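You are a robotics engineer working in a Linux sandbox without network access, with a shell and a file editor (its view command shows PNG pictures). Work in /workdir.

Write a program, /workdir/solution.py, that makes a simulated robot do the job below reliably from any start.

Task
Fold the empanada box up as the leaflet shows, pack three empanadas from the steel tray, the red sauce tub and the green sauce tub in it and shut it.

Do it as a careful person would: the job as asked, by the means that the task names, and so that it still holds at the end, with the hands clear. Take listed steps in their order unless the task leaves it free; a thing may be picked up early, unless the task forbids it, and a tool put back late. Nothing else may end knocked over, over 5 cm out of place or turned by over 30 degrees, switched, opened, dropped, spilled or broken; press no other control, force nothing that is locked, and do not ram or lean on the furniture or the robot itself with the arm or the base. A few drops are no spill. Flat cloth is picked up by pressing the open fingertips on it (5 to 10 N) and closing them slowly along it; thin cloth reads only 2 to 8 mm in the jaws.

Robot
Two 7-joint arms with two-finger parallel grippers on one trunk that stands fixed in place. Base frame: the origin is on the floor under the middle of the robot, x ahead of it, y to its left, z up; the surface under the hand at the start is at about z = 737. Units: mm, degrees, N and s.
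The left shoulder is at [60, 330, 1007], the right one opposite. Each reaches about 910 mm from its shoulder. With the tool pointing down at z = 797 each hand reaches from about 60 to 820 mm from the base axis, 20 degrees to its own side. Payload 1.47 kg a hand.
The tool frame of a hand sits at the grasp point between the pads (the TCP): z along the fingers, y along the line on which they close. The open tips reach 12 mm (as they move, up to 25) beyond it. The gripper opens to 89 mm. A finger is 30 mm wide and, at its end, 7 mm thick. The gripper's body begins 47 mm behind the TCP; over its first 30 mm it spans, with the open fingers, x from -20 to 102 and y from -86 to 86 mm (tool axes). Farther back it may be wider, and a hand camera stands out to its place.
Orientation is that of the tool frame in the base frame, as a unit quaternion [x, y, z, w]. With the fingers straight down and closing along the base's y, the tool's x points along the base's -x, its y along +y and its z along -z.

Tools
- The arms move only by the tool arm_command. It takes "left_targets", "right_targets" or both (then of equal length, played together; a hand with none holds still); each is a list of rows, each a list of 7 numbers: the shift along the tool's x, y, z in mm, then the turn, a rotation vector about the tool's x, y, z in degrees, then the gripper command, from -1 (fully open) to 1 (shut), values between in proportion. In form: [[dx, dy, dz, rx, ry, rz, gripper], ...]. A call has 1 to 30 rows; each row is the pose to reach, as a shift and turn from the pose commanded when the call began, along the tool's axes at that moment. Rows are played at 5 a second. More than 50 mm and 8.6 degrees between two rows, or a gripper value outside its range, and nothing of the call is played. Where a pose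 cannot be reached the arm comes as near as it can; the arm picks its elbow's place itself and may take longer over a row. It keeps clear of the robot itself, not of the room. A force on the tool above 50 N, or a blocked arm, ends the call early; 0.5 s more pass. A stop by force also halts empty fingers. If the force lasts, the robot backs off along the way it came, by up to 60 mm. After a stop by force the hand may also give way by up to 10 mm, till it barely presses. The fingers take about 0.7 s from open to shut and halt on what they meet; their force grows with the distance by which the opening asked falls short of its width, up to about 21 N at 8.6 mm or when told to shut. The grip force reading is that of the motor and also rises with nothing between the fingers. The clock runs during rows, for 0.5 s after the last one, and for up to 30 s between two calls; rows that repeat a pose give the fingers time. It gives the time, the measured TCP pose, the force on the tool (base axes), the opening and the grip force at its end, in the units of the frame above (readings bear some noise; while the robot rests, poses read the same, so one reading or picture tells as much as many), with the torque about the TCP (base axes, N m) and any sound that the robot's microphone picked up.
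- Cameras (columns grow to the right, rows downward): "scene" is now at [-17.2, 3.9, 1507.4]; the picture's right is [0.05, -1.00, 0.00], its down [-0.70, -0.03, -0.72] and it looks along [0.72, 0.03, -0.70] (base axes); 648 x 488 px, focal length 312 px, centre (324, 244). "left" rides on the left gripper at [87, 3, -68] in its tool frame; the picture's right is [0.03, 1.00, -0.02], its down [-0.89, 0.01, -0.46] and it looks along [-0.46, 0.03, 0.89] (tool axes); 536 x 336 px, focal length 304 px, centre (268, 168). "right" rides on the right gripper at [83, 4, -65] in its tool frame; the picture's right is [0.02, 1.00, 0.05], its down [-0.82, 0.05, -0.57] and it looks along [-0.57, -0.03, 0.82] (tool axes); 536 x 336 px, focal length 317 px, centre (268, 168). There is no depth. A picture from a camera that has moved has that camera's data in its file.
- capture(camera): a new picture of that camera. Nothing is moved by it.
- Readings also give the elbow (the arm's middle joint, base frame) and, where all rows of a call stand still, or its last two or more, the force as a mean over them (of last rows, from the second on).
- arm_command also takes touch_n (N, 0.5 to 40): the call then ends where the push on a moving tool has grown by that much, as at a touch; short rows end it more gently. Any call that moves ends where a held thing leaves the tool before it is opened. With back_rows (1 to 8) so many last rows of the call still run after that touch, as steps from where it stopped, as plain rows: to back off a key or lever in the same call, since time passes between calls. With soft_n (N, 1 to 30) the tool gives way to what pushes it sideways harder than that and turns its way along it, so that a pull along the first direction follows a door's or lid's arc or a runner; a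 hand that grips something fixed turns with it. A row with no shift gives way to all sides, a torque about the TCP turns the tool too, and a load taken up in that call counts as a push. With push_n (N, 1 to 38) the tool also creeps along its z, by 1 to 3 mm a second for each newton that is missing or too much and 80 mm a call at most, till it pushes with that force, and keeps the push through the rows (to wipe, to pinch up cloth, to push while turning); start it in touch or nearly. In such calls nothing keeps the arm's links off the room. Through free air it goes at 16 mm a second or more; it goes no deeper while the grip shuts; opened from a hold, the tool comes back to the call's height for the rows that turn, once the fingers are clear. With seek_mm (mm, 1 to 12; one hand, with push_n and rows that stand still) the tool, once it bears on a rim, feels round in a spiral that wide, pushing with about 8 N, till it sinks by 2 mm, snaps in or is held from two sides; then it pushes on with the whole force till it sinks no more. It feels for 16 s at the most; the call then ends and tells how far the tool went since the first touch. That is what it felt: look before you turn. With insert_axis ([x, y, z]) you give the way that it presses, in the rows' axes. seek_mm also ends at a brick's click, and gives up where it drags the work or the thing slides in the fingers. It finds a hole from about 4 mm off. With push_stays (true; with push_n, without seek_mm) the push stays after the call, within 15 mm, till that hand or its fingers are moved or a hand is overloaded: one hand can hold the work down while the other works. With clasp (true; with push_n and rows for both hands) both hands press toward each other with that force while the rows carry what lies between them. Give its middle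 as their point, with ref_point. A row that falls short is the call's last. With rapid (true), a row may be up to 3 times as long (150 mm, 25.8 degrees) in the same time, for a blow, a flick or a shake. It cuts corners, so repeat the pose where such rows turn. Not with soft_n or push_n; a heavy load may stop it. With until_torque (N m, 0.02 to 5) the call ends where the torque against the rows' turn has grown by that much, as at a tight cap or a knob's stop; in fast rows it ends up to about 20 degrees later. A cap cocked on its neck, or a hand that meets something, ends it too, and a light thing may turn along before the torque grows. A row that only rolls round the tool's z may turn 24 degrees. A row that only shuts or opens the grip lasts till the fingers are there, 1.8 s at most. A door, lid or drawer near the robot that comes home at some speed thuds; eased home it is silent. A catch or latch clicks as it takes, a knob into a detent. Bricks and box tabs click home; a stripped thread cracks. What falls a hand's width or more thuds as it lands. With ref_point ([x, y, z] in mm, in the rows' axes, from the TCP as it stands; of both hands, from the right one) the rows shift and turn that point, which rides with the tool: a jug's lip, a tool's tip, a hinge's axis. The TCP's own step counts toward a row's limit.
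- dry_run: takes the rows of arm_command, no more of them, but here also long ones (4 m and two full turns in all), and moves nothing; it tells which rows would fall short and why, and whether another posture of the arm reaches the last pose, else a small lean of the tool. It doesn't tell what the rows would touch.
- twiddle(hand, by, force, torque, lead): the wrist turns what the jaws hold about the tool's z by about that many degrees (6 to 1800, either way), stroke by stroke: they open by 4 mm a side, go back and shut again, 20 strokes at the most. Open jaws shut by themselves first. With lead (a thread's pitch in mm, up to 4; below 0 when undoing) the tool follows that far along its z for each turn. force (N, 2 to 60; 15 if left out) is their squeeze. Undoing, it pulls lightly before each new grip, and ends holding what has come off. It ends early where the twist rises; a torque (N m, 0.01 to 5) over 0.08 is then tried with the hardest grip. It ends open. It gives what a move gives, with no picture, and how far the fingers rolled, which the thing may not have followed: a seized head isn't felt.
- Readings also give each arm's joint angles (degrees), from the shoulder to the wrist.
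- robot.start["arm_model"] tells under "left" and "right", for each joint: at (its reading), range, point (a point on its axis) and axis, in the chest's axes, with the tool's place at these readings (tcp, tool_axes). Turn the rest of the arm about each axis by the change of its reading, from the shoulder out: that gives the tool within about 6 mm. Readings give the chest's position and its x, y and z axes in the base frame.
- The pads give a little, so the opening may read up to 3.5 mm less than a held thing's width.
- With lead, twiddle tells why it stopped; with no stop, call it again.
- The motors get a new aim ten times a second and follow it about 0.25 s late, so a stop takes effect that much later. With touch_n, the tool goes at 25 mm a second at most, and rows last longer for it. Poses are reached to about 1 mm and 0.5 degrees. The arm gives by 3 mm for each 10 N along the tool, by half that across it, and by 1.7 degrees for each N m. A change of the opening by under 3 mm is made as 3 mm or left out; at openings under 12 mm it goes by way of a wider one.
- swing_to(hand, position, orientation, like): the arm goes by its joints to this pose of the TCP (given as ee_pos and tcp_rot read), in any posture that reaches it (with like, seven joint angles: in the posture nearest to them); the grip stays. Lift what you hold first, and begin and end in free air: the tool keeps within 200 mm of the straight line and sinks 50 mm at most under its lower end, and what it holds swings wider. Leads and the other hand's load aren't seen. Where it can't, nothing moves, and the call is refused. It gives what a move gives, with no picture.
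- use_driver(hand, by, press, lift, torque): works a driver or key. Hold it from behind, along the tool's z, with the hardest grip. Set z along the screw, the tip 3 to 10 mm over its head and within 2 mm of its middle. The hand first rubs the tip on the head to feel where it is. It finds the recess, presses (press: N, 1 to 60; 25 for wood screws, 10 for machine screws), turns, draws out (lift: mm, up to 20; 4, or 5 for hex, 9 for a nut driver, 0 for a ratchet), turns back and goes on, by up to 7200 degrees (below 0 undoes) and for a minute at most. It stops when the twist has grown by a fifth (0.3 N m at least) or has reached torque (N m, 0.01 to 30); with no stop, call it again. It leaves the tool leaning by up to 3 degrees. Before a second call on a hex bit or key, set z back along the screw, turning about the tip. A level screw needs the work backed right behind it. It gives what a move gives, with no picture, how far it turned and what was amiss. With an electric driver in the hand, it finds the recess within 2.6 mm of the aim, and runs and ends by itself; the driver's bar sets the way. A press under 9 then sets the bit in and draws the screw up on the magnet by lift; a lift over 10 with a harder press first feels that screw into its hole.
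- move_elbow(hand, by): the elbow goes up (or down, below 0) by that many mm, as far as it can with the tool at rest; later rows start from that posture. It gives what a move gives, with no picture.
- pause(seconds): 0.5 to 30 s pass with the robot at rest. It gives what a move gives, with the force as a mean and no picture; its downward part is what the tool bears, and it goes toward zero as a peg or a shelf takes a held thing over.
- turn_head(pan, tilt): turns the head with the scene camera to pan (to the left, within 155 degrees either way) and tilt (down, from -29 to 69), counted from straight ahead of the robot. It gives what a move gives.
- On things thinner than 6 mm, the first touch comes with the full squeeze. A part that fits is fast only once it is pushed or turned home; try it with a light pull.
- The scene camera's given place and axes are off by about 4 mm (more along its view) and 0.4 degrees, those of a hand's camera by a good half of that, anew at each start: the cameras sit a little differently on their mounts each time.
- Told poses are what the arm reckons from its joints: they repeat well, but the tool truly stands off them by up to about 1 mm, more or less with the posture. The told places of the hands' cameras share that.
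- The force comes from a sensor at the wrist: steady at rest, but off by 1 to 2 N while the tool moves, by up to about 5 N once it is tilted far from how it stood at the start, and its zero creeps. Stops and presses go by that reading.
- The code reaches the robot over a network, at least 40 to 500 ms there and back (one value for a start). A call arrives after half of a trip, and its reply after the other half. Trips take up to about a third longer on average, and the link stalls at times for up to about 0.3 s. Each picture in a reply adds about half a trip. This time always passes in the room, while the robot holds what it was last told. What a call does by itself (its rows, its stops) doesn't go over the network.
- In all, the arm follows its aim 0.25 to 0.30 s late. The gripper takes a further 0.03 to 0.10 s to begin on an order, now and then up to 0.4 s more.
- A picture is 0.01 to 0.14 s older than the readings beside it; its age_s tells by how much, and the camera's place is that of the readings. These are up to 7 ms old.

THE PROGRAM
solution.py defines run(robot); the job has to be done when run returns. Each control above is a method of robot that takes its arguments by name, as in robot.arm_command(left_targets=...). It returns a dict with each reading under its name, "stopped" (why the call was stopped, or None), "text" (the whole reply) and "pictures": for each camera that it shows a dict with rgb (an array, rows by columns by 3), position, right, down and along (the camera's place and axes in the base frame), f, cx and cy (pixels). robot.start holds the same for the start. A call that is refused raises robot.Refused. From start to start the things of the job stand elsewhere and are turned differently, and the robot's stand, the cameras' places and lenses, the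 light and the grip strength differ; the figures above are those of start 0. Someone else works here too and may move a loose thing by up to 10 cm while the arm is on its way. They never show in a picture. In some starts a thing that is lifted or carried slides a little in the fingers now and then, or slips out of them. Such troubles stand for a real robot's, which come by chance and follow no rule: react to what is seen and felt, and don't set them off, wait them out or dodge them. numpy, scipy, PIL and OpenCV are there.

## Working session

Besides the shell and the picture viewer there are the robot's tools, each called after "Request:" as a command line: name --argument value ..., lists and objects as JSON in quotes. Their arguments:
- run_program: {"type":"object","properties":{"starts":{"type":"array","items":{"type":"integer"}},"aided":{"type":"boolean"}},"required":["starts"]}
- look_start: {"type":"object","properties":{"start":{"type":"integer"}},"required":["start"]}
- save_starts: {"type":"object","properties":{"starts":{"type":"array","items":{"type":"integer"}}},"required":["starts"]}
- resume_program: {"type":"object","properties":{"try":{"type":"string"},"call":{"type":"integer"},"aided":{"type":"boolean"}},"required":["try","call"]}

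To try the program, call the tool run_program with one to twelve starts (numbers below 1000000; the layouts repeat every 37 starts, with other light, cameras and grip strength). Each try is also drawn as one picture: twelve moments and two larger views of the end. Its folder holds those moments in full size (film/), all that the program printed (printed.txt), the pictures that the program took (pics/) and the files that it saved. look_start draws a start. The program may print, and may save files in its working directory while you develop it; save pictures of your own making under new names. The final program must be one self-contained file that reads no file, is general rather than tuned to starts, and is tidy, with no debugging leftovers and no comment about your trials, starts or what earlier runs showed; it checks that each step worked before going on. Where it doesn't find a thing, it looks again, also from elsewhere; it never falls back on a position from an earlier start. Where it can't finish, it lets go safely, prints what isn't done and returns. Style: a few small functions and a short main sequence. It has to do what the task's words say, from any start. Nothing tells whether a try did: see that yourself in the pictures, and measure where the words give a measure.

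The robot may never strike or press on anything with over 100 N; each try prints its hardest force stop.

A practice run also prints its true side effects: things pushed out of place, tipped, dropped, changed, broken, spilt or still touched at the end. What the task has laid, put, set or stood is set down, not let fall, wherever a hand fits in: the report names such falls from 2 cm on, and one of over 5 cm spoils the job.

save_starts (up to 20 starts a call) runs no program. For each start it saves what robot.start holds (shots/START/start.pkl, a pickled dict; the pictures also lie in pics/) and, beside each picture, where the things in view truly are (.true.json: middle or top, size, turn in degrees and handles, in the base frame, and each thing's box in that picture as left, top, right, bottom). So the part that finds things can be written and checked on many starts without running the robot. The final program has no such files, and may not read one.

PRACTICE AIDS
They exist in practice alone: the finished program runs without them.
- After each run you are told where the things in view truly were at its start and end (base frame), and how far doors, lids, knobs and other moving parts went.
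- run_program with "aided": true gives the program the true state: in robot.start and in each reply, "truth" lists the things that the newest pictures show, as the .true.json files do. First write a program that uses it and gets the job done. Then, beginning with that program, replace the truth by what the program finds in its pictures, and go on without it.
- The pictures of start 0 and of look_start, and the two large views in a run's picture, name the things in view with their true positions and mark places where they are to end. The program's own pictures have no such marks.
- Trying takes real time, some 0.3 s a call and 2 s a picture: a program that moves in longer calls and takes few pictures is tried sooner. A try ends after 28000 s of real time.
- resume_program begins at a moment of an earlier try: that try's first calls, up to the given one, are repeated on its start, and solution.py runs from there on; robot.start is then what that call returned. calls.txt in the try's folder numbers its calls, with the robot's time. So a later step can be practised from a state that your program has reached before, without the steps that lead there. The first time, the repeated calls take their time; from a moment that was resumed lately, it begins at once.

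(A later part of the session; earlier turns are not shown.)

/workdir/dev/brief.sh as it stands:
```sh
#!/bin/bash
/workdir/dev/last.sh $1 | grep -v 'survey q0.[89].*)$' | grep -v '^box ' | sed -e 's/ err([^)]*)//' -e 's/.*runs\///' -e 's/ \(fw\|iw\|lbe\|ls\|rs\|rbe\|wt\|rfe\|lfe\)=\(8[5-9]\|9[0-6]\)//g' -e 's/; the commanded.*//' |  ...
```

Request:
run_program --starts '[13,14,15,17,18,19,43,38,41,44,45,46]' --aided true

```text
start 13: the program ran to its end; ended at 1037 s after 528 calls; force stops 0; side effects: none; picture: runs/086_start13/film.png
truly, at the start (base frame, mm): empanada box middle [588.0, 263.0, 733.0], turned 13.0 degrees; empanada middle [600.0, -169.0, 750.0], turned 43.0 degrees; empanada box inside top [588.0, 265.0, 734.0], turned 13.0 degrees; empanada middle [516.0, -65.0, 750.0], turned 44.0 degrees; empanada middle [567.0, -107.0, 750.0], turned 43.0 degrees; sauce tub middle [671.0, -198.0, 752.0], turned 99.0 degrees; sauce tub middle [607.0, -253.0, 752.0], turned 167.0 degrees; empanada box front wall middle [617.0, 141.0, 733.0], turned to -0.0 degrees (shut 90.0, open 0.0); empanada box left side middle [454.0, 231.0, 733.0], turned to 0.0 degrees (shut 90.0, open 0.0); empanada box wall top middle [623.0, 114.0, 733.0], turned to -0.0 degrees (shut 90.0, open 0.0); empanada box left front ear middle [484.0, 107.0, 733.0], turned to -0.0 degrees (shut 90.0, open 0.0); empanada box inner wall middle [630.0, 87.0, 733.0], turned to -0.0 degrees (shut 90.0, open 0.0); empanada box back wall middle [559.0, 386.0, 733.0], turned to -0.0 degrees (shut 90.0, open 0.0); empanada box right side middle [722.0, 295.0, 733.0], turned to 0.0 degrees (shut 90.0, open 0.0); empanada box right front ear middle [752.0, 170.0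, 733.0], turned to -0.0 degrees (shut 90.0, open 0.0); empanada box left back ear middle [425.0, 353.0, 733.0], turned to 0.0 degrees (shut 90.0, open 0.0)
truly, at the end (base frame, mm): empanada box middle [484.0, 186.0, 733.0], turned 10.0 degrees; empanada box inside top [484.0, 187.0, 734.0], turned 10.0 degrees; empanada middle [473.0, 242.0, 748.0], turned -173.0 degrees
truly, parts that move: empanada box front wall turns from 90 (shut) to 0 (open) degrees: -0 at the start, -10.6 to 90.5 on the way, 89.5 at the end; empanada box left side turns from 90 (shut) to 0 (open) degrees: 0 at the start, 0 to 149.7 on the way, 89.9 at the end; empanada box wall top turns from 90 (shut) to 0 (open) degrees: -0 at the start, -4.4 to 90.4 on the way, 86.8 at the end; empanada box left front ear turns from 90 (shut) to 0 (open) degrees: -0 at the start, -27.7 to 150.3 on the way, 89.6 at the end; empanada box inner wall turns from 90 (shut) to 0 (open) degrees: -0 at the start, -3.8 to 102.5 on the way, 92.4 at the end; empanada box back wall turns from 90 (shut) to 0 (open) degrees: -0 at the start, -1 to 90.5 on the way, 87.7 at the end; empanada box right side turns from 90 (shut) to 0 (open) degrees: 0 at the start, 0 to 144.1 on the way, 90.1 at the end; empanada box right front ear turns from 90 (shut) to 0 (open) degrees: -0 at the start, -4.3 to 146.6 on the way, 89.6 at the end

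start 14: the program ran to its end; ended at 1259 s after 585 calls; force stops 0; side effects: none; picture: runs/086_start14/film.png
truly, at the start (base frame, mm): empanada box middle [463.0, 44.0, 744.0], turned 20.0 degrees; empanada middle [504.0, -318.0, 761.0], turned -108.0 degrees; empanada box inside top [463.0, 45.0, 745.0], turned 20.0 degrees; empanada middle [561.0, -390.0, 761.0], turned -125.0 degrees; empanada middle [439.0, -283.0, 761.0], turned -121.0 degrees; sauce tub middle [373.0, -239.0, 761.0], turned -168.0 degrees; sauce tub middle [352.0, -328.0, 761.0], turned 146.0 degrees; empanada box front wall middle [504.0, -66.0, 744.0], turned to -0.0 degrees (shut 90.0, open 0.0); empanada box wall top middle [514.0, -92.0, 744.0], turned to -0.0 degrees (shut 90.0, open 0.0); empanada box left side middle [332.0, -5.0, 744.0], turned to 0.0 degrees (shut 90.0, open 0.0); empanada box back wall middle [422.0, 154.0, 744.0], turned to -0.0 degrees (shut 90.0, open 0.0); empanada box right side middle [595.0, 93.0, 744.0], turned to 0.0 degrees (shut 90.0, open 0.0); empanada box inner wall middle [523.0, -117.0, 744.0], turned to -0.0 degrees (shut 90.0, open 0.0); empanada box left front ear middle [375.0, -118.0, 744.0], turned to -0.0 degrees (shut 90.0, open 0.0); steel tray middle [470.0, -324.0, 749.0], turned -117.0 degrees; empanada box right front ear middle [637.0, -21.0, 744.0], turned to -0.0 degrees (shut 90.0, open 0.0)
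truly, at the end (base frame, mm): empanada box middle [428.0, 76.0, 744.0], turned -8.0 degrees; empanada box inside top [428.0, 77.0, 745.0], turned -8.0 degrees; steel tray middle [470.0, -324.0, 749.0], turned -117.0 degrees
truly, parts that move: empanada box front wall turns from 90 (shut) to 0 (open) degrees: -0 at the start, -10.7 to 90.5 on the way, 89.5 at the end; empanada box wall top turns from 90 (shut) to 0 (open) degrees: -0 at the start, -4.8 to 92.4 on the way, 86.5 at the end; empanada box left side turns from 90 (shut) to 0 (open) degrees: 0 at the start, 0 to 149.7 on the way, 90.1 at the end; empanada box back wall turns from 90 (shut) to 0 (open) degrees: -0 at the start, -1.2 to 90.6 on the way, 87.6 at the end; empanada box right side turns from 90 (shut) to 0 (open) degrees: 0 at the start, 0 to 144.4 on the way, 90.1 at the end; empanada box inner wall turns from 90 (shut) to 0 (open) degrees: -0 at the start, -4.1 to 102.8 on the way, 92.6 at the end; empanada box left front ear turns from 90 (shut) to 0 (open) degrees: -0 at the start, -27.7 to 147 on the way, 89.6 at the end; empanada box right front ear turns from 90 (shut) to 0 (open) degrees: -0 at the start, -4.1 to 146.3 on the way, 89.6 at the end

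start 15: the program ran to its end; ended at 1346 s after 654 calls; force stops 0; side effects: none; picture: runs/086_start15/film.png
truly, at the start (base frame, mm): empanada box middle [534.0, 117.0, 733.0], turned 15.0 degrees; empanada middle [500.0, -245.0, 751.0], turned 92.0 degrees; empanada box inside top [533.0, 118.0, 734.0], turned 15.0 degrees; empanada middle [428.0, -256.0, 751.0], turned 82.0 degrees; empanada middle [356.0, -230.0, 751.0], turned 77.0 degrees; sauce tub middle [571.0, -262.0, 752.0], turned -70.0 degrees; sauce tub middle [571.0, -205.0, 752.0], turned -94.0 degrees; empanada box left side middle [417.0, 85.0, 733.0], turned to 0.0 degrees (shut 90.0, open 0.0); empanada box left front ear middle [450.0, -35.0, 733.0], turned to -0.0 degrees (shut 90.0, open 0.0); empanada box front wall middle [566.0, -3.0, 733.0], turned to -0.0 degrees (shut 90.0, open 0.0); empanada box left back ear middle [385.0, 205.0, 733.0], turned to 0.0 degrees (shut 90.0, open 0.0); empanada box wall top middle [573.0, -29.0, 733.0], turned to -0.0 degrees (shut 90.0, open 0.0); empanada box back wall middle [501.0, 237.0, 733.0], turned to -0.0 degrees (shut 90.0, open 0.0); empanada box inner wall middle [580.0, -55.0, 733.0], turned to -0.0 degrees (shut 90.0, open 0.0); steel tray middle [471.0, -249.0, 738.0], turned 88.0 degrees; empanada box right side middle [651.0, 148.0, 733.0], turned to 0.0 degrees (shut 90.0, open 0.0)
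truly, at the end (base frame, mm): empanada box middle [420.0, 76.0, 733.0], turned -11.0 degrees; empanada box inside top [420.0, 78.0, 734.0], turned -11.0 degrees
truly, parts that move: empanada box left side turns from 90 (shut) to 0 (open) degrees: 0 at the start, 0 to 148.5 on the way, 89.8 at the end; empanada box left front ear turns from 90 (shut) to 0 (open) degrees: -0 at the start, -26.6 to 146 on the way, 89.6 at the end; empanada box front wall turns from 90 (shut) to 0 (open) degrees: -0 at the start, -9.1 to 90.6 on the way, 89.4 at the end; empanada box left back ear turns from 90 (shut) to 0 (open) degrees: 0 at the start, -26.4 to 151.6 on the way, 89.5 at the end; empanada box wall top turns from 90 (shut) to 0 (open) degrees: -0 at the start, -4.5 to 98 on the way, 86.4 at the end; empanada box back wall turns from 90 (shut) to 0 (open) degrees: -0 at the start, -3.9 to 90.5 on the way, 87.5 at the end; empanada box inner wall turns from 90 (shut) to 0 (open) degrees: -0 at the start, -3.9 to 102.9 on the way, 92.7 at the end; empanada box right side turns from 90 (shut) to 0 (open) degrees: 0 at the start, 0 to 142.8 on the way, 90 at the end

start 17: the program ran to its end; ended at 994 s after 520 calls; force stops 0; side effects: none; picture: runs/086_start17/film.png
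truly, at the start (base frame, mm): empanada box middle [441.0, 255.0, 742.0], turned 2.0 degrees; empanada middle [612.0, -102.0, 759.0], turned 167.0 degrees; empanada box inside top [441.0, 256.0, 743.0], turned 2.0 degrees; empanada middle [620.0, -36.0, 759.0], turned -179.0 degrees; empanada middle [615.0, -180.0, 759.0], turned -173.0 degrees; sauce tub middle [568.0, -229.0, 761.0], turned -109.0 degrees; sauce tub middle [670.0, -235.0, 761.0], turned 99.0 degrees; empanada box front wall middle [446.0, 125.0, 742.0], turned to -0.0 degrees (shut 90.0, open 0.0); empanada box wall top middle [448.0, 96.0, 742.0], turned to -0.0 degrees (shut 90.0, open 0.0); empanada box inner wall middle [449.0, 67.0, 742.0], turned to -0.0 degrees (shut 90.0, open 0.0); empanada box left side middle [297.0, 248.0, 742.0], turned to 0.0 degrees (shut 90.0, open 0.0); empanada box left front ear middle [303.0, 116.0, 742.0], turned to -0.0 degrees (shut 90.0, open 0.0); steel tray middle [620.0, -128.0, 747.0], turned -1.0 degrees; empanada box right side middle [585.0, 261.0, 742.0], turned to 0.0 degrees (shut 90.0, open 0.0); empanada box right front ear middle [590.0, 129.0, 742.0], turned to -0.0 degrees (shut 90.0, open 0.0); empanada box back wall middle [435.0, 384.0, 742.0], turned to -0.0 degrees (shut 90.0, open 0.0)
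truly, at the end (base frame, mm): empanada box middle [422.0, 149.0, 742.0], turned 9.0 degrees; empanada box inside top [422.0, 150.0, 743.0], turned 9.0 degrees; empanada middle [412.0, 214.0, 757.0], turned -173.0 degrees
truly, parts that move: empanada box front wall turns from 90 (shut) to 0 (open) degrees: -0 at the start, -11.2 to 90.5 on the way, 89.5 at the end; empanada box wall top turns from 90 (shut) to 0 (open) degrees: -0 at the start, -4.2 to 98.2 on the way, 86.2 at the end; empanada box inner wall turns from 90 (shut) to 0 (open) degrees: -0 at the start, -3.5 to 106.1 on the way, 93 at the end; empanada box left side turns from 90 (shut) to 0 (open) degrees: 0 at the start, 0 to 149.8 on the way, 90.1 at the end; empanada box left front ear turns from 90 (shut) to 0 (open) degrees: -0 at the start, -27.7 to 148 on the way, 89.6 at the end; empanada box right side turns from 90 (shut) to 0 (open) degrees: 0 at the start, 0 to 144.1 on the way, 90.3 at the end; empanada box right front ear turns from 90 (shut) to 0 (open) degrees: -0 at the start, -3.4 to 147.2 on the way, 89.6 at the end; empanada box back wall turns from 90 (shut) to 0 (open) degrees: -0 at the start, -4.5 to 90.5 on the way, 87.8 at the end

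start 18: the program ran to its end; ended at 1012 s after 494 calls; force stops 0; side effects: none; picture: runs/086_start18/film.png
truly, at the start (base frame, mm): empanada box middle [418.0, 229.0, 744.0], turned -23.0 degrees; empanada middle [593.0, -36.0, 763.0], turned -142.0 degrees; empanada box inside top [419.0, 230.0, 745.0], turned -23.0 degrees; empanada middle [593.0, -184.0, 763.0], turned -176.0 degrees; empanada middle [594.0, -112.0, 763.0], turned 11.0 degrees; sauce tub middle [657.0, -226.0, 763.0], turned -58.0 degrees; sauce tub middle [586.0, -262.0, 763.0], turned -158.0 degrees; steel tray middle [602.0, -135.0, 749.0], turned 11.0 degrees; empanada box front wall middle [369.0, 115.0, 744.0], turned to -0.0 degrees (shut 90.0, open 0.0); empanada box right side middle [538.0, 177.0, 744.0], turned to 0.0 degrees (shut 90.0, open 0.0); empanada box wall top middle [356.0, 86.0, 744.0], turned to -0.0 degrees (shut 90.0, open 0.0); empanada box right front ear middle [490.0, 67.0, 744.0], turned to -0.0 degrees (shut 90.0, open 0.0); empanada box inner wall middle [344.0, 57.0, 744.0], turned to -0.0 degrees (shut 90.0, open 0.0); empanada box left side middle [299.0, 281.0, 744.0], turned to 0.0 degrees (shut 90.0, open 0.0); empanada box back wall middle [467.0, 343.0, 744.0], turned to -0.0 degrees (shut 90.0, open 0.0); empanada box left front ear middle [251.0, 170.0, 744.0], turned to -0.0 degrees (shut 90.0, open 0.0)
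truly, at the end (base frame, mm): empanada box middle [404.0, 122.0, 744.0], turned 9.0 degrees; empanada box inside top [404.0, 123.0, 745.0], turned 9.0 degrees; empanada middle [398.0, 175.0, 761.0], turned -172.0 degrees
truly, parts that move: empanada box front wall turns from 90 (shut) to 0 (open) degrees: -0 at the start, -8.4 to 90.4 on the way, 89.6 at the end; empanada box right side turns from 90 (shut) to 0 (open) degrees: 0 at the start, 0 to 144.1 on the way, 90.1 at the end; empanada box wall top turns from 90 (shut) to 0 (open) degrees: -0 at the start, -2.8 to 94.8 on the way, 87 at the end; empanada box right front ear turns from 90 (shut) to 0 (open) degrees: -0 at the start, -5.1 to 145 on the way, 89.6 at the end; empanada box inner wall turns from 90 (shut) to 0 (open) degrees: -0 at the start, -2.2 to 100.1 on the way, 92.3 at the end; empanada box left side turns from 90 (shut) to 0 (open) degrees: 0 at the start, 0 to 153.5 on the way, 90.3 at the end; empanada box back wall turns from 90 (shut) to 0 (open) degrees: -0 at the start, -4.3 to 90.4 on the way, 88 at the end; empanada box left front ear turns from 90 (shut) to 0 (open) degrees: -0 at the start, -42.3 to 146.3 on the way, 89.6 at the end

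start 19: the program ran to its end; ended at 1288 s after 627 calls; force stops 0; side effects: none; picture: runs/086_start19/film.png
truly, at the start (base frame, mm): empanada box middle [400.0, 228.0, 738.0], turned -4.0 degrees; empanada middle [372.0, -198.0, 756.0], turned 91.0 degrees; empanada box inside top [400.0, 229.0, 739.0], turned -4.0 degrees; empanada middle [303.0, -181.0, 756.0], turned 107.0 degrees; empanada middle [440.0, -194.0, 756.0], turned 97.0 degrees; sauce tub middle [513.0, -206.0, 757.0], turned 139.0 degrees; sauce tub middle [502.0, -125.0, 757.0], turned 49.0 degrees; empanada box front wall middle [392.0, 108.0, 738.0], turned to -0.0 degrees (shut 90.0, open 0.0); empanada box wall top middle [389.0, 77.0, 738.0], turned to -0.0 degrees (shut 90.0, open 0.0); empanada box right front ear middle [534.0, 99.0, 738.0], turned to -0.0 degrees (shut 90.0, open 0.0); empanada box inner wall middle [387.0, 46.0, 738.0], turned to -0.0 degrees (shut 90.0, open 0.0); empanada box right side middle [543.0, 218.0, 738.0], turned to 0.0 degrees (shut 90.0, open 0.0); steel tray middle [402.0, -195.0, 743.0], turned 95.0 degrees; empanada box left front ear middle [249.0, 119.0, 738.0], turned to -0.0 degrees (shut 90.0, open 0.0); empanada box left side middle [257.0, 238.0, 738.0], turned to 0.0 degrees (shut 90.0, open 0.0); empanada box back wall middle [409.0, 348.0, 738.0], turned to -0.0 degrees (shut 90.0, open 0.0)
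truly, at the end (base frame, mm): empanada box middle [376.0, 72.0, 738.0], turned 0.0 degrees; empanada box inside top [376.0, 73.0, 739.0], turned 0.0 degrees; sauce tub middle [392.0, 70.0, 755.0], turned 138.0 degrees
truly, parts that move: empanada box front wall turns from 90 (shut) to 0 (open) degrees: -0 at the start, -10.8 to 90.4 on the way, 89.6 at the end; empanada box wall top turns from 90 (shut) to 0 (open) degrees: -0 at the start, -3.3 to 98 on the way, 85.9 at the end; empanada box right front ear turns from 90 (shut) to 0 (open) degrees: -0 at the start, -3.4 to 145.4 on the way, 89.6 at the end; empanada box inner wall turns from 90 (shut) to 0 (open) degrees: -0 at the start, -2.6 to 105.3 on the way, 93.4 at the end; empanada box right side turns from 90 (shut) to 0 (open) degrees: 0 at the start, 0 to 144.3 on the way, 89.9 at the end; empanada box left front ear turns from 90 (shut) to 0 (open) degrees: -0 at the start, -38.8 to 149.1 on the way, 89.6 at the end; empanada box left side turns from 90 (shut) to 0 (open) degrees: 0 at the start, 0 to 152.8 on the way, 89.9 at the end; empanada box back wall turns from 90 (shut) to 0 (open) degrees: -0 at the start, -3.8 to 90.4 on the way, 88 at the end

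start 43: the program ran to its end; ended at 1132 s after 571 calls; force stops 0; side effects: none; picture: runs/086_start43/film.png
truly, at the start (base frame, mm): empanada box middle [473.0, 263.0, 733.0], turned 13.0 degrees; empanada middle [487.0, -74.0, 751.0], turned 122.0 degrees; empanada box inside top [473.0, 264.0, 734.0], turned 13.0 degrees; empanada middle [357.0, -136.0, 751.0], turned 144.0 degrees; empanada middle [427.0, -103.0, 751.0], turned 119.0 degrees; sauce tub middle [519.0, 8.0, 751.0], turned 111.0 degrees; sauce tub middle [552.0, -45.0, 751.0], turned 115.0 degrees; empanada box back wall middle [446.0, 377.0, 733.0], turned to -0.0 degrees (shut 90.0, open 0.0); empanada box right back ear middle [583.0, 408.0, 733.0], turned to 0.0 degrees (shut 90.0, open 0.0); empanada box right side middle [610.0, 295.0, 733.0], turned to 0.0 degrees (shut 90.0, open 0.0); empanada box left back ear middle [310.0, 344.0, 733.0], turned to 0.0 degrees (shut 90.0, open 0.0); empanada box left side middle [337.0, 231.0, 733.0], turned to 0.0 degrees (shut 90.0, open 0.0); empanada box lid middle [420.0, 487.0, 733.0], turned to 0.0 degrees (shut 90.0, open 0.0); steel tray middle [452.0, -87.0, 738.0], turned 123.0 degrees; empanada box front wall middle [500.0, 149.0, 733.0], turned to -0.0 degrees (shut 90.0, open 0.0); empanada box right lid wing middle [547.0, 521.0, 733.0], turned to 0.0 degrees (shut 90.0, open 0.0)
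truly, at the end (base frame, mm): empanada box middle [378.0, 212.0, 733.0], turned 1.0 degrees; empanada box inside top [378.0, 213.0, 734.0], turned 1.0 degrees; empanada box back wall middle [376.0, 303.0, 760.0], turned to 87.8 degrees (shut 90.0, open 0.0); empanada box right back ear middle [460.0, 301.0, 760.0], turned to 89.5 degrees (shut 90.0, open 0.0)
truly, parts that move: empanada box back wall turns from 90 (shut) to 0 (open) degrees: -0 at the start, -3.5 to 90.5 on the way, 87.8 at the end; empanada box right back ear turns from 90 (shut) to 0 (open) degrees: 0 at the start, -1.5 to 151.8 on the way, 89.5 at the end; empanada box right side turns from 90 (shut) to 0 (open) degrees: 0 at the start, 0 to 144.2 on the way, 90.1 at the end; empanada box left back ear turns from 90 (shut) to 0 (open) degrees: 0 at the start, -27.7 to 151.3 on the way, 89.5 at the end; empanada box left side turns from 90 (shut) to 0 (open) degrees: 0 at the start, 0 to 150 on the way, 89.9 at the end; empanada box lid turns from 90 (shut) to 0 (open) degrees: 0 at the start, -2.2 to 92.4 on the way, 92.4 at the end; empanada box front wall turns from 90 (shut) to 0 (open) degrees: -0 at the start, -8 to 90.5 on the way, 89.5 at the end; empanada box right lid wing turns from 90 (shut) to 0 (open) degrees: 0 at the start, 0 to 154.8 on the way, 91.4 at the end

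start 38: the program ran to its end; ended at 1449 s after 637 calls; force stops 0; side effects: none; picture: runs/086_start38/film.png
truly, at the start (base frame, mm): empanada box middle [519.0, 191.0, 740.0], turned -44.0 degrees; empanada middle [506.0, -228.0, 758.0], turned 58.0 degrees; empanada box inside top [520.0, 192.0, 741.0], turned -44.0 degrees; empanada middle [398.0, -142.0, 758.0], turned 60.0 degrees; empanada middle [438.0, -202.0, 758.0], turned 51.0 degrees; sauce tub middle [597.0, -226.0, 757.0], turned -89.0 degrees; sauce tub middle [534.0, -298.0, 757.0], turned 111.0 degrees; empanada box front wall middle [429.0, 99.0, 740.0], turned to -0.0 degrees (shut 90.0, open 0.0); empanada box wall top middle [408.0, 77.0, 740.0], turned to -0.0 degrees (shut 90.0, open 0.0); empanada box inner wall middle [386.0, 56.0, 740.0], turned to -0.0 degrees (shut 90.0, open 0.0); steel tray middle [475.0, -204.0, 745.0], turned 56.0 degrees; empanada box right front ear middle [525.0, 7.0, 740.0], turned to -0.0 degrees (shut 90.0, open 0.0); empanada box right side middle [614.0, 98.0, 740.0], turned to 0.0 degrees (shut 90.0, open 0.0); empanada box left front ear middle [335.0, 193.0, 740.0], turned to -0.0 degrees (shut 90.0, open 0.0); empanada box left side middle [424.0, 284.0, 740.0], turned to 0.0 degrees (shut 90.0, open 0.0); empanada box back wall middle [609.0, 283.0, 740.0], turned to -0.0 degrees (shut 90.0, open 0.0)
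truly, at the end (base frame, mm): empanada box middle [417.0, 94.0, 740.0], turned -11.0 degrees; empanada box inside top [417.0, 95.0, 741.0], turned -11.0 degrees
truly, parts that move: empanada box front wall turns from 90 (shut) to 0 (open) degrees: -0 at the start, -9.1 to 90.5 on the way, 89.5 at the end; empanada box wall top turns from 90 (shut) to 0 (open) degrees: -0 at the start, -3.1 to 91.9 on the way, 86.6 at the end; empanada box inner wall turns from 90 (shut) to 0 (open) degrees: -0 at the start, -2.5 to 101.6 on the way, 92.6 at the end; empanada box right front ear turns from 90 (shut) to 0 (open) degrees: -0 at the start, -4.6 to 148.6 on the way, 89.6 at the end; empanada box right side turns from 90 (shut) to 0 (open) degrees: 0 at the start, 0 to 144 on the way, 89.7 at the end; empanada box left front ear turns from 90 (shut) to 0 (open) degrees: -0 at the start, -37.3 to 147.1 on the way, 89.6 at the end; empanada box left side turns from 90 (shut) to 0 (open) degrees: 0 at the start, 0 to 152.3 on the way, 90.3 at the end; empanada box back wall turns from 90 (shut) to 0 (open) degrees: -0 at the start, -4.4 to 90.4 on the way, 87.9 at the end

start 41: the program ran to its end; ended at 1179 s after 523 calls; force stops 0; side effects: none; picture: runs/086_start41/film.png
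truly, at the start (base frame, mm): empanada box middle [496.0, 170.0, 746.0], turned -10.0 degrees; empanada middle [517.0, -135.0, 763.0], turned -102.0 degrees; empanada box inside top [496.0, 172.0, 747.0], turned -10.0 degrees; empanada middle [393.0, -104.0, 763.0], turned -98.0 degrees; empanada middle [455.0, -118.0, 763.0], turned 75.0 degrees; sauce tub middle [589.0, -95.0, 765.0], turned 5.0 degrees; sauce tub middle [559.0, -194.0, 765.0], turned -63.0 degrees; steel tray middle [483.0, -124.0, 750.0], turned 79.0 degrees; empanada box left side middle [373.0, 192.0, 746.0], turned to 0.0 degrees (shut 90.0, open 0.0); empanada box front wall middle [475.0, 45.0, 746.0], turned to -0.0 degrees (shut 90.0, open 0.0); empanada box left front ear middle [352.0, 66.0, 746.0], turned to -0.0 degrees (shut 90.0, open 0.0); empanada box wall top middle [470.0, 18.0, 746.0], turned to -0.0 degrees (shut 90.0, open 0.0); empanada box back wall middle [518.0, 296.0, 746.0], turned to -0.0 degrees (shut 90.0, open 0.0); empanada box left back ear middle [395.0, 316.0, 746.0], turned to 0.0 degrees (shut 90.0, open 0.0); empanada box inner wall middle [465.0, -9.0, 746.0], turned to -0.0 degrees (shut 90.0, open 0.0); empanada box right front ear middle [598.0, 24.0, 746.0], turned to -0.0 degrees (shut 90.0, open 0.0)
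truly, at the end (base frame, mm): empanada box middle [422.0, 138.0, 746.0], turned -6.0 degrees; empanada middle [475.0, 100.0, 762.0], turned 82.0 degrees; empanada box inside top [422.0, 140.0, 747.0], turned -6.0 degrees; empanada middle [364.0, 111.0, 762.0], turned -100.0 degrees; empanada middle [430.0, 201.0, 762.0], turned 172.0 degrees; sauce tub middle [417.0, 80.0, 763.0], turned 90.0 degrees
truly, parts that move: empanada box left side turns from 90 (shut) to 0 (open) degrees: 0 at the start, 0 to 149.3 on the way, 90 at the end; empanada box front wall turns from 90 (shut) to 0 (open) degrees: -0 at the start, -10 to 90.5 on the way, 89.5 at the end; empanada box left front ear turns from 90 (shut) to 0 (open) degrees: -0 at the start, -27.7 to 144.3 on the way, 89.6 at the end; empanada box wall top turns from 90 (shut) to 0 (open) degrees: -0 at the start, -4.2 to 98 on the way, 86.3 at the end; empanada box back wall turns from 90 (shut) to 0 (open) degrees: -0 at the start, -4.2 to 90.5 on the way, 87.6 at the end; empanada box left back ear turns from 90 (shut) to 0 (open) degrees: 0 at the start, -27.7 to 151.6 on the way, 89.5 at the end; empanada box inner wall turns from 90 (shut) to 0 (open) degrees: -0 at the start, -3.6 to 105.5 on the way, 92.9 at the end; empanada box right front ear turns from 90 (shut) to 0 (open) degrees: -0 at the start, -4.4 to 148.3 on the way, 89.6 at the end

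start 44: the program ran to its end; ended at 1127 s after 586 calls; force stops 0; side effects: none; picture: runs/086_start44/film.png
truly, at the start (base frame, mm): empanada box middle [500.0, 195.0, 747.0], turned 11.0 degrees; empanada middle [410.0, -200.0, 764.0], turned 94.0 degrees; empanada box inside top [500.0, 197.0, 748.0], turned 11.0 degrees; empanada middle [547.0, -161.0, 764.0], turned 98.0 degrees; empanada middle [476.0, -152.0, 764.0], turned 100.0 degrees; sauce tub middle [595.0, -85.0, 764.0], turned -119.0 degrees; sauce tub middle [626.0, -155.0, 764.0], turned -92.0 degrees; empanada box left side middle [372.0, 170.0, 747.0], turned to 0.0 degrees (shut 90.0, open 0.0); empanada box left front ear middle [396.0, 48.0, 747.0], turned to -0.0 degrees (shut 90.0, open 0.0); steel tray middle [508.0, -161.0, 752.0], turned 105.0 degrees; empanada box front wall middle [525.0, 71.0, 747.0], turned to -0.0 degrees (shut 90.0, open 0.0); empanada box wall top middle [530.0, 42.0, 747.0], turned to -0.0 degrees (shut 90.0, open 0.0); empanada box left back ear middle [348.0, 293.0, 747.0], turned to 0.0 degrees (shut 90.0, open 0.0); empanada box inner wall middle [536.0, 12.0, 747.0], turned to -0.0 degrees (shut 90.0, open 0.0); empanada box back wall middle [476.0, 319.0, 747.0], turned to -0.0 degrees (shut 90.0, open 0.0); empanada box right side middle [629.0, 220.0, 747.0], turned to 0.0 degrees (shut 90.0, open 0.0)
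truly, at the end (base frame, mm): empanada box middle [386.0, 77.0, 747.0], turned 0.0 degrees; empanada box inside top [386.0, 78.0, 748.0], turned 0.0 degrees
truly, parts that move: empanada box left side turns from 90 (shut) to 0 (open) degrees: 0 at the start, 0 to 150.6 on the way, 90.1 at the end; empanada box left front ear turns from 90 (shut) to 0 (open) degrees: -0 at the start, -29.6 to 148.3 on the way, 89.6 at the end; empanada box front wall turns from 90 (shut) to 0 (open) degrees: -0 at the start, -10.5 to 90.5 on the way, 89.5 at the end; empanada box wall top turns from 90 (shut) to 0 (open) degrees: -0 at the start, -3.6 to 100.7 on the way, 86.6 at the end; empanada box left back ear turns from 90 (shut) to 0 (open) degrees: 0 at the start, -29.5 to 152.6 on the way, 89.5 at the end; empanada box inner wall turns from 90 (shut) to 0 (open) degrees: -0 at the start, -3 to 103.6 on the way, 92.7 at the end; empanada box back wall turns from 90 (shut) to 0 (open) degrees: -0 at the start, -4.5 to 90.5 on the way, 87.9 at the end; empanada box right side turns from 90 (shut) to 0 (open) degrees: 0 at the start, 0 to 144.1 on the way, 89.6 at the end

start 45: the program ran to its end; ended at 1329 s after 610 calls; force stops 0; side effects: none; picture: runs/086_start45/film.png
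truly, at the start (base frame, mm): empanada box middle [432.0, 319.0, 734.0], turned 19.0 degrees; empanada middle [499.0, -57.0, 751.0], turned -72.0 degrees; empanada box inside top [432.0, 320.0, 735.0], turned 19.0 degrees; empanada middle [440.0, -97.0, 751.0], turned 110.0 degrees; empanada middle [361.0, -97.0, 751.0], turned 124.0 degrees; sauce tub middle [572.0, -132.0, 752.0], turned -146.0 degrees; sauce tub middle [565.0, -18.0, 752.0], turned -107.0 degrees; steel tray middle [469.0, -91.0, 739.0], turned 101.0 degrees; empanada box front wall middle [473.0, 197.0, 734.0], turned to -0.0 degrees (shut 90.0, open 0.0); empanada box right side middle [554.0, 360.0, 734.0], turned to 0.0 degrees (shut 90.0, open 0.0); empanada box left side middle [310.0, 278.0, 734.0], turned to 0.0 degrees (shut 90.0, open 0.0); empanada box wall top middle [483.0, 168.0, 734.0], turned to -0.0 degrees (shut 90.0, open 0.0); empanada box back wall middle [391.0, 440.0, 734.0], turned to -0.0 degrees (shut 90.0, open 0.0); empanada box right front ear middle [594.0, 243.0, 734.0], turned to -0.0 degrees (shut 90.0, open 0.0); empanada box left front ear middle [350.0, 160.0, 734.0], turned to -0.0 degrees (shut 90.0, open 0.0); empanada box inner wall middle [493.0, 138.0, 734.0], turned to -0.0 degrees (shut 90.0, open 0.0)
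truly, at the end (base frame, mm): empanada box middle [346.0, 170.0, 734.0], turned -5.0 degrees; empanada middle [400.0, 140.0, 749.0], turned 82.0 degrees; empanada box inside top [346.0, 171.0, 735.0], turned -5.0 degrees; empanada middle [289.0, 147.0, 749.0], turned -100.0 degrees; empanada middle [352.0, 231.0, 749.0], turned 173.0 degrees; sauce tub middle [346.0, 170.0, 750.0], turned -37.0 degrees
truly, parts that move: empanada box front wall turns from 90 (shut) to 0 (open) degrees: -0 at the start, -8.3 to 90.4 on the way, 89.5 at the end; empanada box right side turns from 90 (shut) to 0 (open) degrees: 0 at the start, 0 to 143.9 on the way, 90.2 at the end; empanada box left side turns from 90 (shut) to 0 (open) degrees: 0 at the start, 0 to 151.9 on the way, 90.1 at the end; empanada box wall top turns from 90 (shut) to 0 (open) degrees: -0 at the start, -3 to 98 on the way, 86.9 at the end; empanada box back wall turns from 90 (shut) to 0 (open) degrees: -0 at the start, -4.5 to 90.4 on the way, 88 at the end; empanada box right front ear turns from 90 (shut) to 0 (open) degrees: -0 at the start, -5 to 146.3 on the way, 89.6 at the end; empanada box left front ear turns from 90 (shut) to 0 (open) degrees: -0 at the start, -34.9 to 147.5 on the way, 89.6 at the end; empanada box inner wall turns from 90 (shut) to 0 (open) degrees: -0 at the start, -2.3 to 104.6 on the way, 92.4 at the end

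start 46: the program ran to its end; ended at 1167 s after 603 calls; force stops 0; side effects: none; picture: runs/086_start46/film.png
truly, at the start (base frame, mm): empanada box middle [463.0, 118.0, 749.0], turned 13.0 degrees; empanada middle [510.0, -246.0, 767.0], turned -75.0 degrees; empanada box inside top [463.0, 119.0, 750.0], turned 13.0 degrees; empanada middle [360.0, -240.0, 767.0], turned 115.0 degrees; empanada middle [439.0, -236.0, 767.0], turned -89.0 degrees; sauce tub middle [556.0, -195.0, 768.0], turned -93.0 degrees; sauce tub middle [587.0, -260.0, 768.0], turned -104.0 degrees; steel tray middle [468.0, -244.0, 754.0], turned 93.0 degrees; empanada box back wall middle [434.0, 245.0, 749.0], turned to -0.0 degrees (shut 90.0, open 0.0); empanada box left side middle [331.0, 87.0, 749.0], turned to 0.0 degrees (shut 90.0, open 0.0); empanada box front wall middle [493.0, -10.0, 749.0], turned to -0.0 degrees (shut 90.0, open 0.0); empanada box right side middle [595.0, 148.0, 749.0], turned to 0.0 degrees (shut 90.0, open 0.0); empanada box left back ear middle [302.0, 213.0, 749.0], turned to 0.0 degrees (shut 90.0, open 0.0); empanada box wall top middle [500.0, -40.0, 749.0], turned to -0.0 degrees (shut 90.0, open 0.0); empanada box left front ear middle [361.0, -40.0, 749.0], turned to -0.0 degrees (shut 90.0, open 0.0); empanada box right back ear middle [566.0, 274.0, 749.0], turned to 0.0 degrees (shut 90.0, open 0.0)
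truly, at the end (base frame, mm): empanada box middle [379.0, 75.0, 749.0], turned -2.0 degrees; empanada box inside top [379.0, 76.0, 750.0], turned -2.0 degrees
truly, parts that move: empanada box back wall turns from 90 (shut) to 0 (open) degrees: -0 at the start, -4.8 to 90.4 on the way, 87.9 at the end; empanada box left side turns from 90 (shut) to 0 (open) degrees: 0 at the start, 0 to 150.2 on the way, 89.8 at the end; empanada box front wall turns from 90 (shut) to 0 (open) degrees: -0 at the start, -10.6 to 90.5 on the way, 89.5 at the end; empanada box right side turns from 90 (shut) to 0 (open) degrees: 0 at the start, 0 to 144 on the way, 90.1 at the end; empanada box left back ear turns from 90 (shut) to 0 (open) degrees: 0 at the start, -27.7 to 150.7 on the way, 89.5 at the end; empanada box wall top turns from 90 (shut) to 0 (open) degrees: -0 at the start, -3.2 to 90 on the way, 87.1 at the end; empanada box left front ear turns from 90 (shut) to 0 (open) degrees: -0 at the start, -27.7 to 146.1 on the way, 89.6 at the end; empanada box right back ear turns from 90 (shut) to 0 (open) degrees: 0 at the start, -1.5 to 151.3 on the way, 89.5 at the end
```

```bash
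cd /workdir; for d in runs/086_*; do echo ${d#runs/}; grep -v "survey q\|^box " $d/log.txt | sed -e 's/ \(fw\|iw\|lbe\|ls\|rs\|rbe\|wt\|rfe\|lfe\)=\(8[5-9]\|9[0-6]\)//g' -e 's/pinches[ 0-9.#:c]* \([0-9]*N\)/\1/' -e 's/; the commanded.*//' | cut -c1-150; grep -o " [nf]w=[0-9]*/[0-9?]*" $d/log.txt | tr -d '\n'; echo; done
```

```text
086_start13
709 #326 r 30.6,-292.0,30.4 F -0.5,-0.0,0.0 g50 row 2 (right hand): the held thing left the tool
#352 take empanada room 54.1,0.0 tip 0.0,-16.6,16.2 row 5 ( -1.3,-0.6,1.9
PRINT a finger did not get down beside the empanada.
#378 take empanada room 54.1,4.1 tip 1.6,-13.9,17.3 row 4 ( -0.3,0.2,2.2
PRINT a finger did not get down beside the empanada.
842 #418 r 1.1,-255.2,31.3 F -0.7,-0.4,-0.1 g47 row 2 (right hand): the held thing left the tool
1037 #528 look end bw=88 box(484,186,733)y10 t0 llw=90 l=93 lf=87
4N (-2) 3N (-3) 3N (-2) 4N (6) 5N (0)

086_start14
#395 take empanada room 52.6,0.0 tip -0.6,-17.1,16.7 row 5 ( 0.6,0.9,1.1
PRINT a finger did not get down beside the empanada.
#420 take empanada room 52.6,0.0 tip 0.3,-16.1,16.3 row 5 ( -0.8,-1.0,3.8
PRINT a finger did not get down beside the empanada.
#445 take empanada room 52.6,5.0 tip -0.5,-13.3,16.1 row 4 ( 0.7,0.5,2.3
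PRINT a finger did not get down beside the empanada.
#525 SHORT right look_closely>food_under>hover>travel aim [ 304. -334.  869.] off [32.  0. 35.] 0.0 J [-156.   67.  145.  176.  -45.   49.   28.] wris
1258 #585 look end bw=88 box(428,76,744)y-8 t0 llw=88 l=93 lf=87 rlw=89
4N (-2) 5N (-1) 4N (0) 9N (-0) 12N (1)
 nw=80/88
086_start15
#206 SHORT right carry>hold_front>hold>travel aim [424. -24. 847.] off [-1. -4.  0.] 11.0 J [ 86.  82. -96. 107. -88. -95. 175.] wrist 483
PRINT the right hand could not go on: it fell short.
#213 SHORT right __exit__>attempt>let_go>park aim [ 388. -559. 1117.] off [  31.  517. -202.] 22.0 J [ 86.  72. -99. 105. -99. -95. 175.] wrist 536
#363 SHORT right look_closely>food_under>hover>travel aim [ 297. -247.  865.] off [15. -3. 16.] 1.0 J [-147.   62.  155.  180.  -33.   42.   21.] wris
#364 take empanada room 52.5,0.0 tip 0.4,-14.9,16.1 row 4 ( -0.6,0.5,-0.5
PRINT a finger did not get down beside the empanada.
#387 SHORT right look_closely>food_under>hover>travel aim [ 304. -247.  865.] off [14. -1. 17.] 1.0 J [-143.   59.  151.  178.  -39.   42.   25.] wris
#388 take empanada room 52.5,0.0 tip 1.5,-16.3,16.8 row 4 ( -0.5,0.5,2.0
PRINT a finger did not get down beside the empanada.
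#413 take empanada room 52.7,0.0 tip 0.5,-14.4,16.9 row 3 ( -0.1,0.8,-0.3
PRINT a finger did not get down beside the empanada.
#438 take empanada room 52.7,0.0 tip 0.4,-13.5,17.7 row 3 ( 0.0,0.3,-0.9
PRINT a finger did not get down beside the empanada.
#463 take empanada room 52.7,0.0 tip -0.4,-13.7,15.7 row 4 ( 0.0,0.8,-0.7
PRINT a finger did not get down beside the empanada.
#488 take empanada room 52.7,5.9 tip 0.3,-11.9,16.0 row 4 ( 0.0,0.7,-0.6
PRINT a finger did not get down beside the empanada.
#513 take empanada room 52.8,13.0 tip 0.0,-6.2,14.7 row 4 ( 0.1,0.6,-1.0
PRINT a finger did not get down beside the empanada.
1346 #654 look end bw=88 box(420,76,733)y-11 t0 llw=89 l=93 lf=87 rlw=90
4N (-2) 4N (-2) 3N (-2) 6N (0) 6N (0)
 nw=80/89
086_start17
PRINT the green tub was not between the fingers.
993 #520 look end bw=88 box(422,149,742)y9 t0 llw=88 l=93 lf=87 rlw=91
3N (-2) 3N (1) 6N (-2) 8N (1) 6N (0)
 nw=80/88
086_start18
1012 #494 look end bw=88 box(404,122,744)y9 t0 llw=88 l=93 lf=87 rlw=91
5N (-2) 5N (-2) 4N (-2) 8N (4) 8N (4)

086_start19
715 #300 r 63.4,-68.6,100.7 F 0.5,0.1,0.0 g48 row 7 (right hand): the held thing left the tool
PRINT the right hand could not go on: stopped in row 7 (right hand): the held thi
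#355 take empanada room 53.8,6.4 tip 0.3,-11.7,15.7 row 4 ( -0.4,-0.7,0.6
PRINT a finger did not get down beside the empanada.
#411 SHORT right look_closely>food_under>hover>travel aim [ 254. -214.  867.] off [31. -1. 41.] 3.0 J [-132.   74.  152.  178.  -36.   55.   23.] wris
#412 take empanada room 53.6,0.0 tip 0.2,-16.4,17.1 row 4 ( 0.5,-1.2,2.2
PRINT a finger did not get down beside the empanada.
#435 SHORT right look_closely>food_under>hover>travel aim [ 260. -210.  867.] off [22. -2. 32.] 3.0 J [-137.   71.  157.  181.  -29.   50.   17.] wris
#436 take empanada room 53.6,0.0 tip 0.1,-15.1,16.5 row 4 ( 0.3,-0.6,-0.1
PRINT a finger did not get down beside the empanada.
#459 SHORT right look_closely>food_under>hover>travel aim [ 268. -208.  867.] off [15. -2. 25.] 2.0 J [-138.   68.  159.  181.  -28.   48.   17.] wris
#460 take empanada room 53.6,5.4 tip -0.2,-11.8,17.1 row 4 ( 0.0,-0.8,1.7
PRINT a finger did not get down beside the empanada.
#483 SHORT right look_closely>food_under>hover>travel aim [ 274. -206.  867.] off [15. -2. 25.] 2.0 J [-137.   67.  156.  180.  -31.   46.   18.] wris
#484 take empanada room 53.7,11.4 tip 0.5,-8.3,15.9 row 4 ( 0.1,-0.8,0.2
PRINT a finger did not get down beside the empanada.
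#507 SHORT right look_closely>food_under>hover>travel aim [ 278. -205.  867.] off [13. -2. 23.] 2.0 J [-135.   65.  154.  179.  -34.   46.   21.] wris
1288 #627 look end bw=88 box(376,72,738)y0 t0 l=93 lf=87
4N 4N (1) 3N (-2) 3N (-2) 4N (0) 5N (3)

086_start38
#333 take empanada room 51.9,8.9 tip 0.3,-9.5,16.3 row 4 ( -0.3,0.5,1.1
PRINT a finger did not get down beside the empanada.
#359 take empanada room 51.8,12.9 tip 0.7,-7.4,15.9 row 4 ( 0.1,0.6,1.2
PRINT a finger did not get down beside the empanada.
#421 take empanada room 52.0,0.0 tip 0.8,-16.5,16.4 row 5 ( -0.3,1.0,2.2
PRINT a finger did not get down beside the empanada.
#446 take empanada room 51.9,3.8 tip 1.2,-14.3,17.5 row 4 ( 0.3,0.6,2.1
PRINT a finger did not get down beside the empanada.
#471 take empanada room 52.0,11.9 tip 0.7,-6.5,16.2 row 4 ( 0.4,0.3,-0.5
PRINT a finger did not get down beside the empanada.
#496 take empanada room 52.2,14.4 tip 0.5,-4.2,15.9 row 4 ( 0.2,0.5,-0.3
PRINT a finger did not get down beside the empanada.
1448 #637 look end bw=88 box(417,94,740)y-11 t0 llw=90 l=93 lf=87 rlw=91
3N (-2) 4N (-2) 3N (-2) 9N (1) 9N (-1)

086_start41
#307 take empanada room 53.3,11.4 tip 1.4,-8.6,15.5 row 4 ( 0.1,0.2,2.2
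PRINT a finger did not get down beside the empanada.
PRINT the empanada was not between the fingers.
1178 #522 look end bw=88 box(422,138,746)y-6 t0 llw=90 l=93 lf=87 rlw=91
3N (-2) 3N (-2) 4N (-2) 5N (1) 3N (1)
 nw=80/90
086_start43
#207 SHORT right carry>hold_front>hold>travel aim [405. 128. 847.] off [-3. -9.  1.] 30.0 J [ 89.  60. -74. 102. -85. -69. 175.] wrist 579
PRINT the right hand could not go on: it fell short.
#214 SHORT right __exit__>attempt>let_go>park aim [ 388. -559. 1117.] off [   6.  644. -199.] 39.0 J [ 95.  63. -90. 106. -85. -82. 176.] wrist 536
#372 take empanada room 52.7,0.0 tip -0.5,-14.1,17.7 row 3 ( -0.3,-0.2,0.2
PRINT a finger did not get down beside the empanada.
#398 take empanada room 53.8,0.0 tip 0.1,-17.5,16.5 row 5 ( -0.7,-0.7,2.4
PRINT a finger did not get down beside the empanada.
#424 take empanada room 54.0,0.0 tip 0.3,-16.2,16.2 row 5 ( -0.2,-0.3,1.6
PRINT a finger did not get down beside the empanada.
931 #462 r -4.9,-322.8,31.0 F 0.2,-0.3,-0.2 g48 row 2 (right hand): the held thing left the tool
1132 #571 look end bw=88 l=92 lf=87 rlw=91
4N (-2) 5N (-2) 4N (-2) 7N (1) 6N (-0)

086_start44
288 #127 r 0.1,-87.1,32.9 F -0.5,0.2,2.5 g23 row 8 (right hand): the held thing left the tool
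#277 take empanada room 23.2,11.6 tip -0.2,-6.0,15.3 row 4 ( 0.2,0.3,-0.1
PRINT a finger did not get down beside the empanada.
697 #314 r 163.9,-239.0,29.0 F 0.0,0.2,0.1 g53 row 2 (right hand): the held thing left the tool
#370 take empanada room 51.0,0.0 tip 0.1,-16.6,16.5 row 5 ( 0.3,0.2,1.6
PRINT a finger did not get down beside the empanada.
#395 take empanada room 51.7,0.0 tip -0.1,-16.0,17.2 row 4 ( -0.1,0.4,0.6
PRINT a finger did not get down beside the empanada.
#420 take empanada room 51.7,4.6 tip 1.1,-12.0,16.9 row 4 ( 0.6,0.2,1.6
PRINT a finger did not get down beside the empanada.
#445 take empanada room 51.7,10.4 tip 0.6,-9.8,16.1 row 4 ( -0.3,-0.1,2.6
PRINT a finger did not get down beside the empanada.
1127 #586 look end bw=88 l=93 lf=87 rlw=90
3N (-2) 4N (-3) 4N (-1) 8N (1) 9N (0)

086_start45
#356 take empanada room 51.5,0.0 tip 0.4,-17.3,15.9 row 5 ( -0.4,-0.2,3.2
PRINT a finger did not get down beside the empanada.
#381 take empanada room 52.6,0.0 tip 0.0,-16.8,16.9 row 5 ( -0.5,0.4,4.3
PRINT a finger did not get down beside the empanada.
#406 take empanada room 52.5,0.0 tip -0.3,-17.0,16.6 row 5 ( -0.1,-0.4,3.8
PRINT a finger did not get down beside the empanada.
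#431 take empanada room 52.6,8.1 tip 0.5,-9.8,16.5 row 4 ( -0.6,0.3,1.8
PRINT a finger did not get down beside the empanada.
PRINT the red tub was not between the fingers.
1328 #610 look end box(346,170,734)y-5 t0 llw=90 l=93 lf=87 rlw=91
4N (-2) 3N (-2) 4N (-3) 5N (-0) 4N (-0)

086_start46
#322 take empanada room 52.7,5.9 tip 0.8,-10.9,16.9 row 4 ( 0.6,0.2,0.4
PRINT a finger did not get down beside the empanada.
#379 SHORT right look_closely>food_under>hover>travel aim [ 310. -254.  874.] off [13.  0. 17.] 1.0 J [-148.   62.  154.  179.  -36.   40.   22.] wris
#380 take empanada room 52.9,0.0 tip 0.7,-16.2,17.2 row 4 ( -0.1,0.8,1.1
PRINT a finger did not get down beside the empanada.
#405 take empanada room 53.0,0.0 tip -0.4,-16.9,17.3 row 5 ( -0.1,0.4,2.1
PRINT a finger did not get down beside the empanada.
#430 take empanada room 52.9,7.1 tip -0.7,-8.9,17.4 row 3 ( 0.4,0.5,-1.0
PRINT a finger did not get down beside the empanada.
#455 take empanada room 53.0,9.7 tip 0.0,-8.4,15.9 row 4 ( 0.5,0.5,-0.8
PRINT a finger did not get down beside the empanada.
968 #494 r 20.8,-299.9,29.9 F 0.4,0.3,-0.4 g51 row 2 (right hand): the held thing left the tool
1167 #603 look end bw=88 box(379,75,749)y-2 t0 l=93 lf=87 rlw=90
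5N (-3) 7N (-2) 4N (-2) 10N (-0) 11N (0)
```

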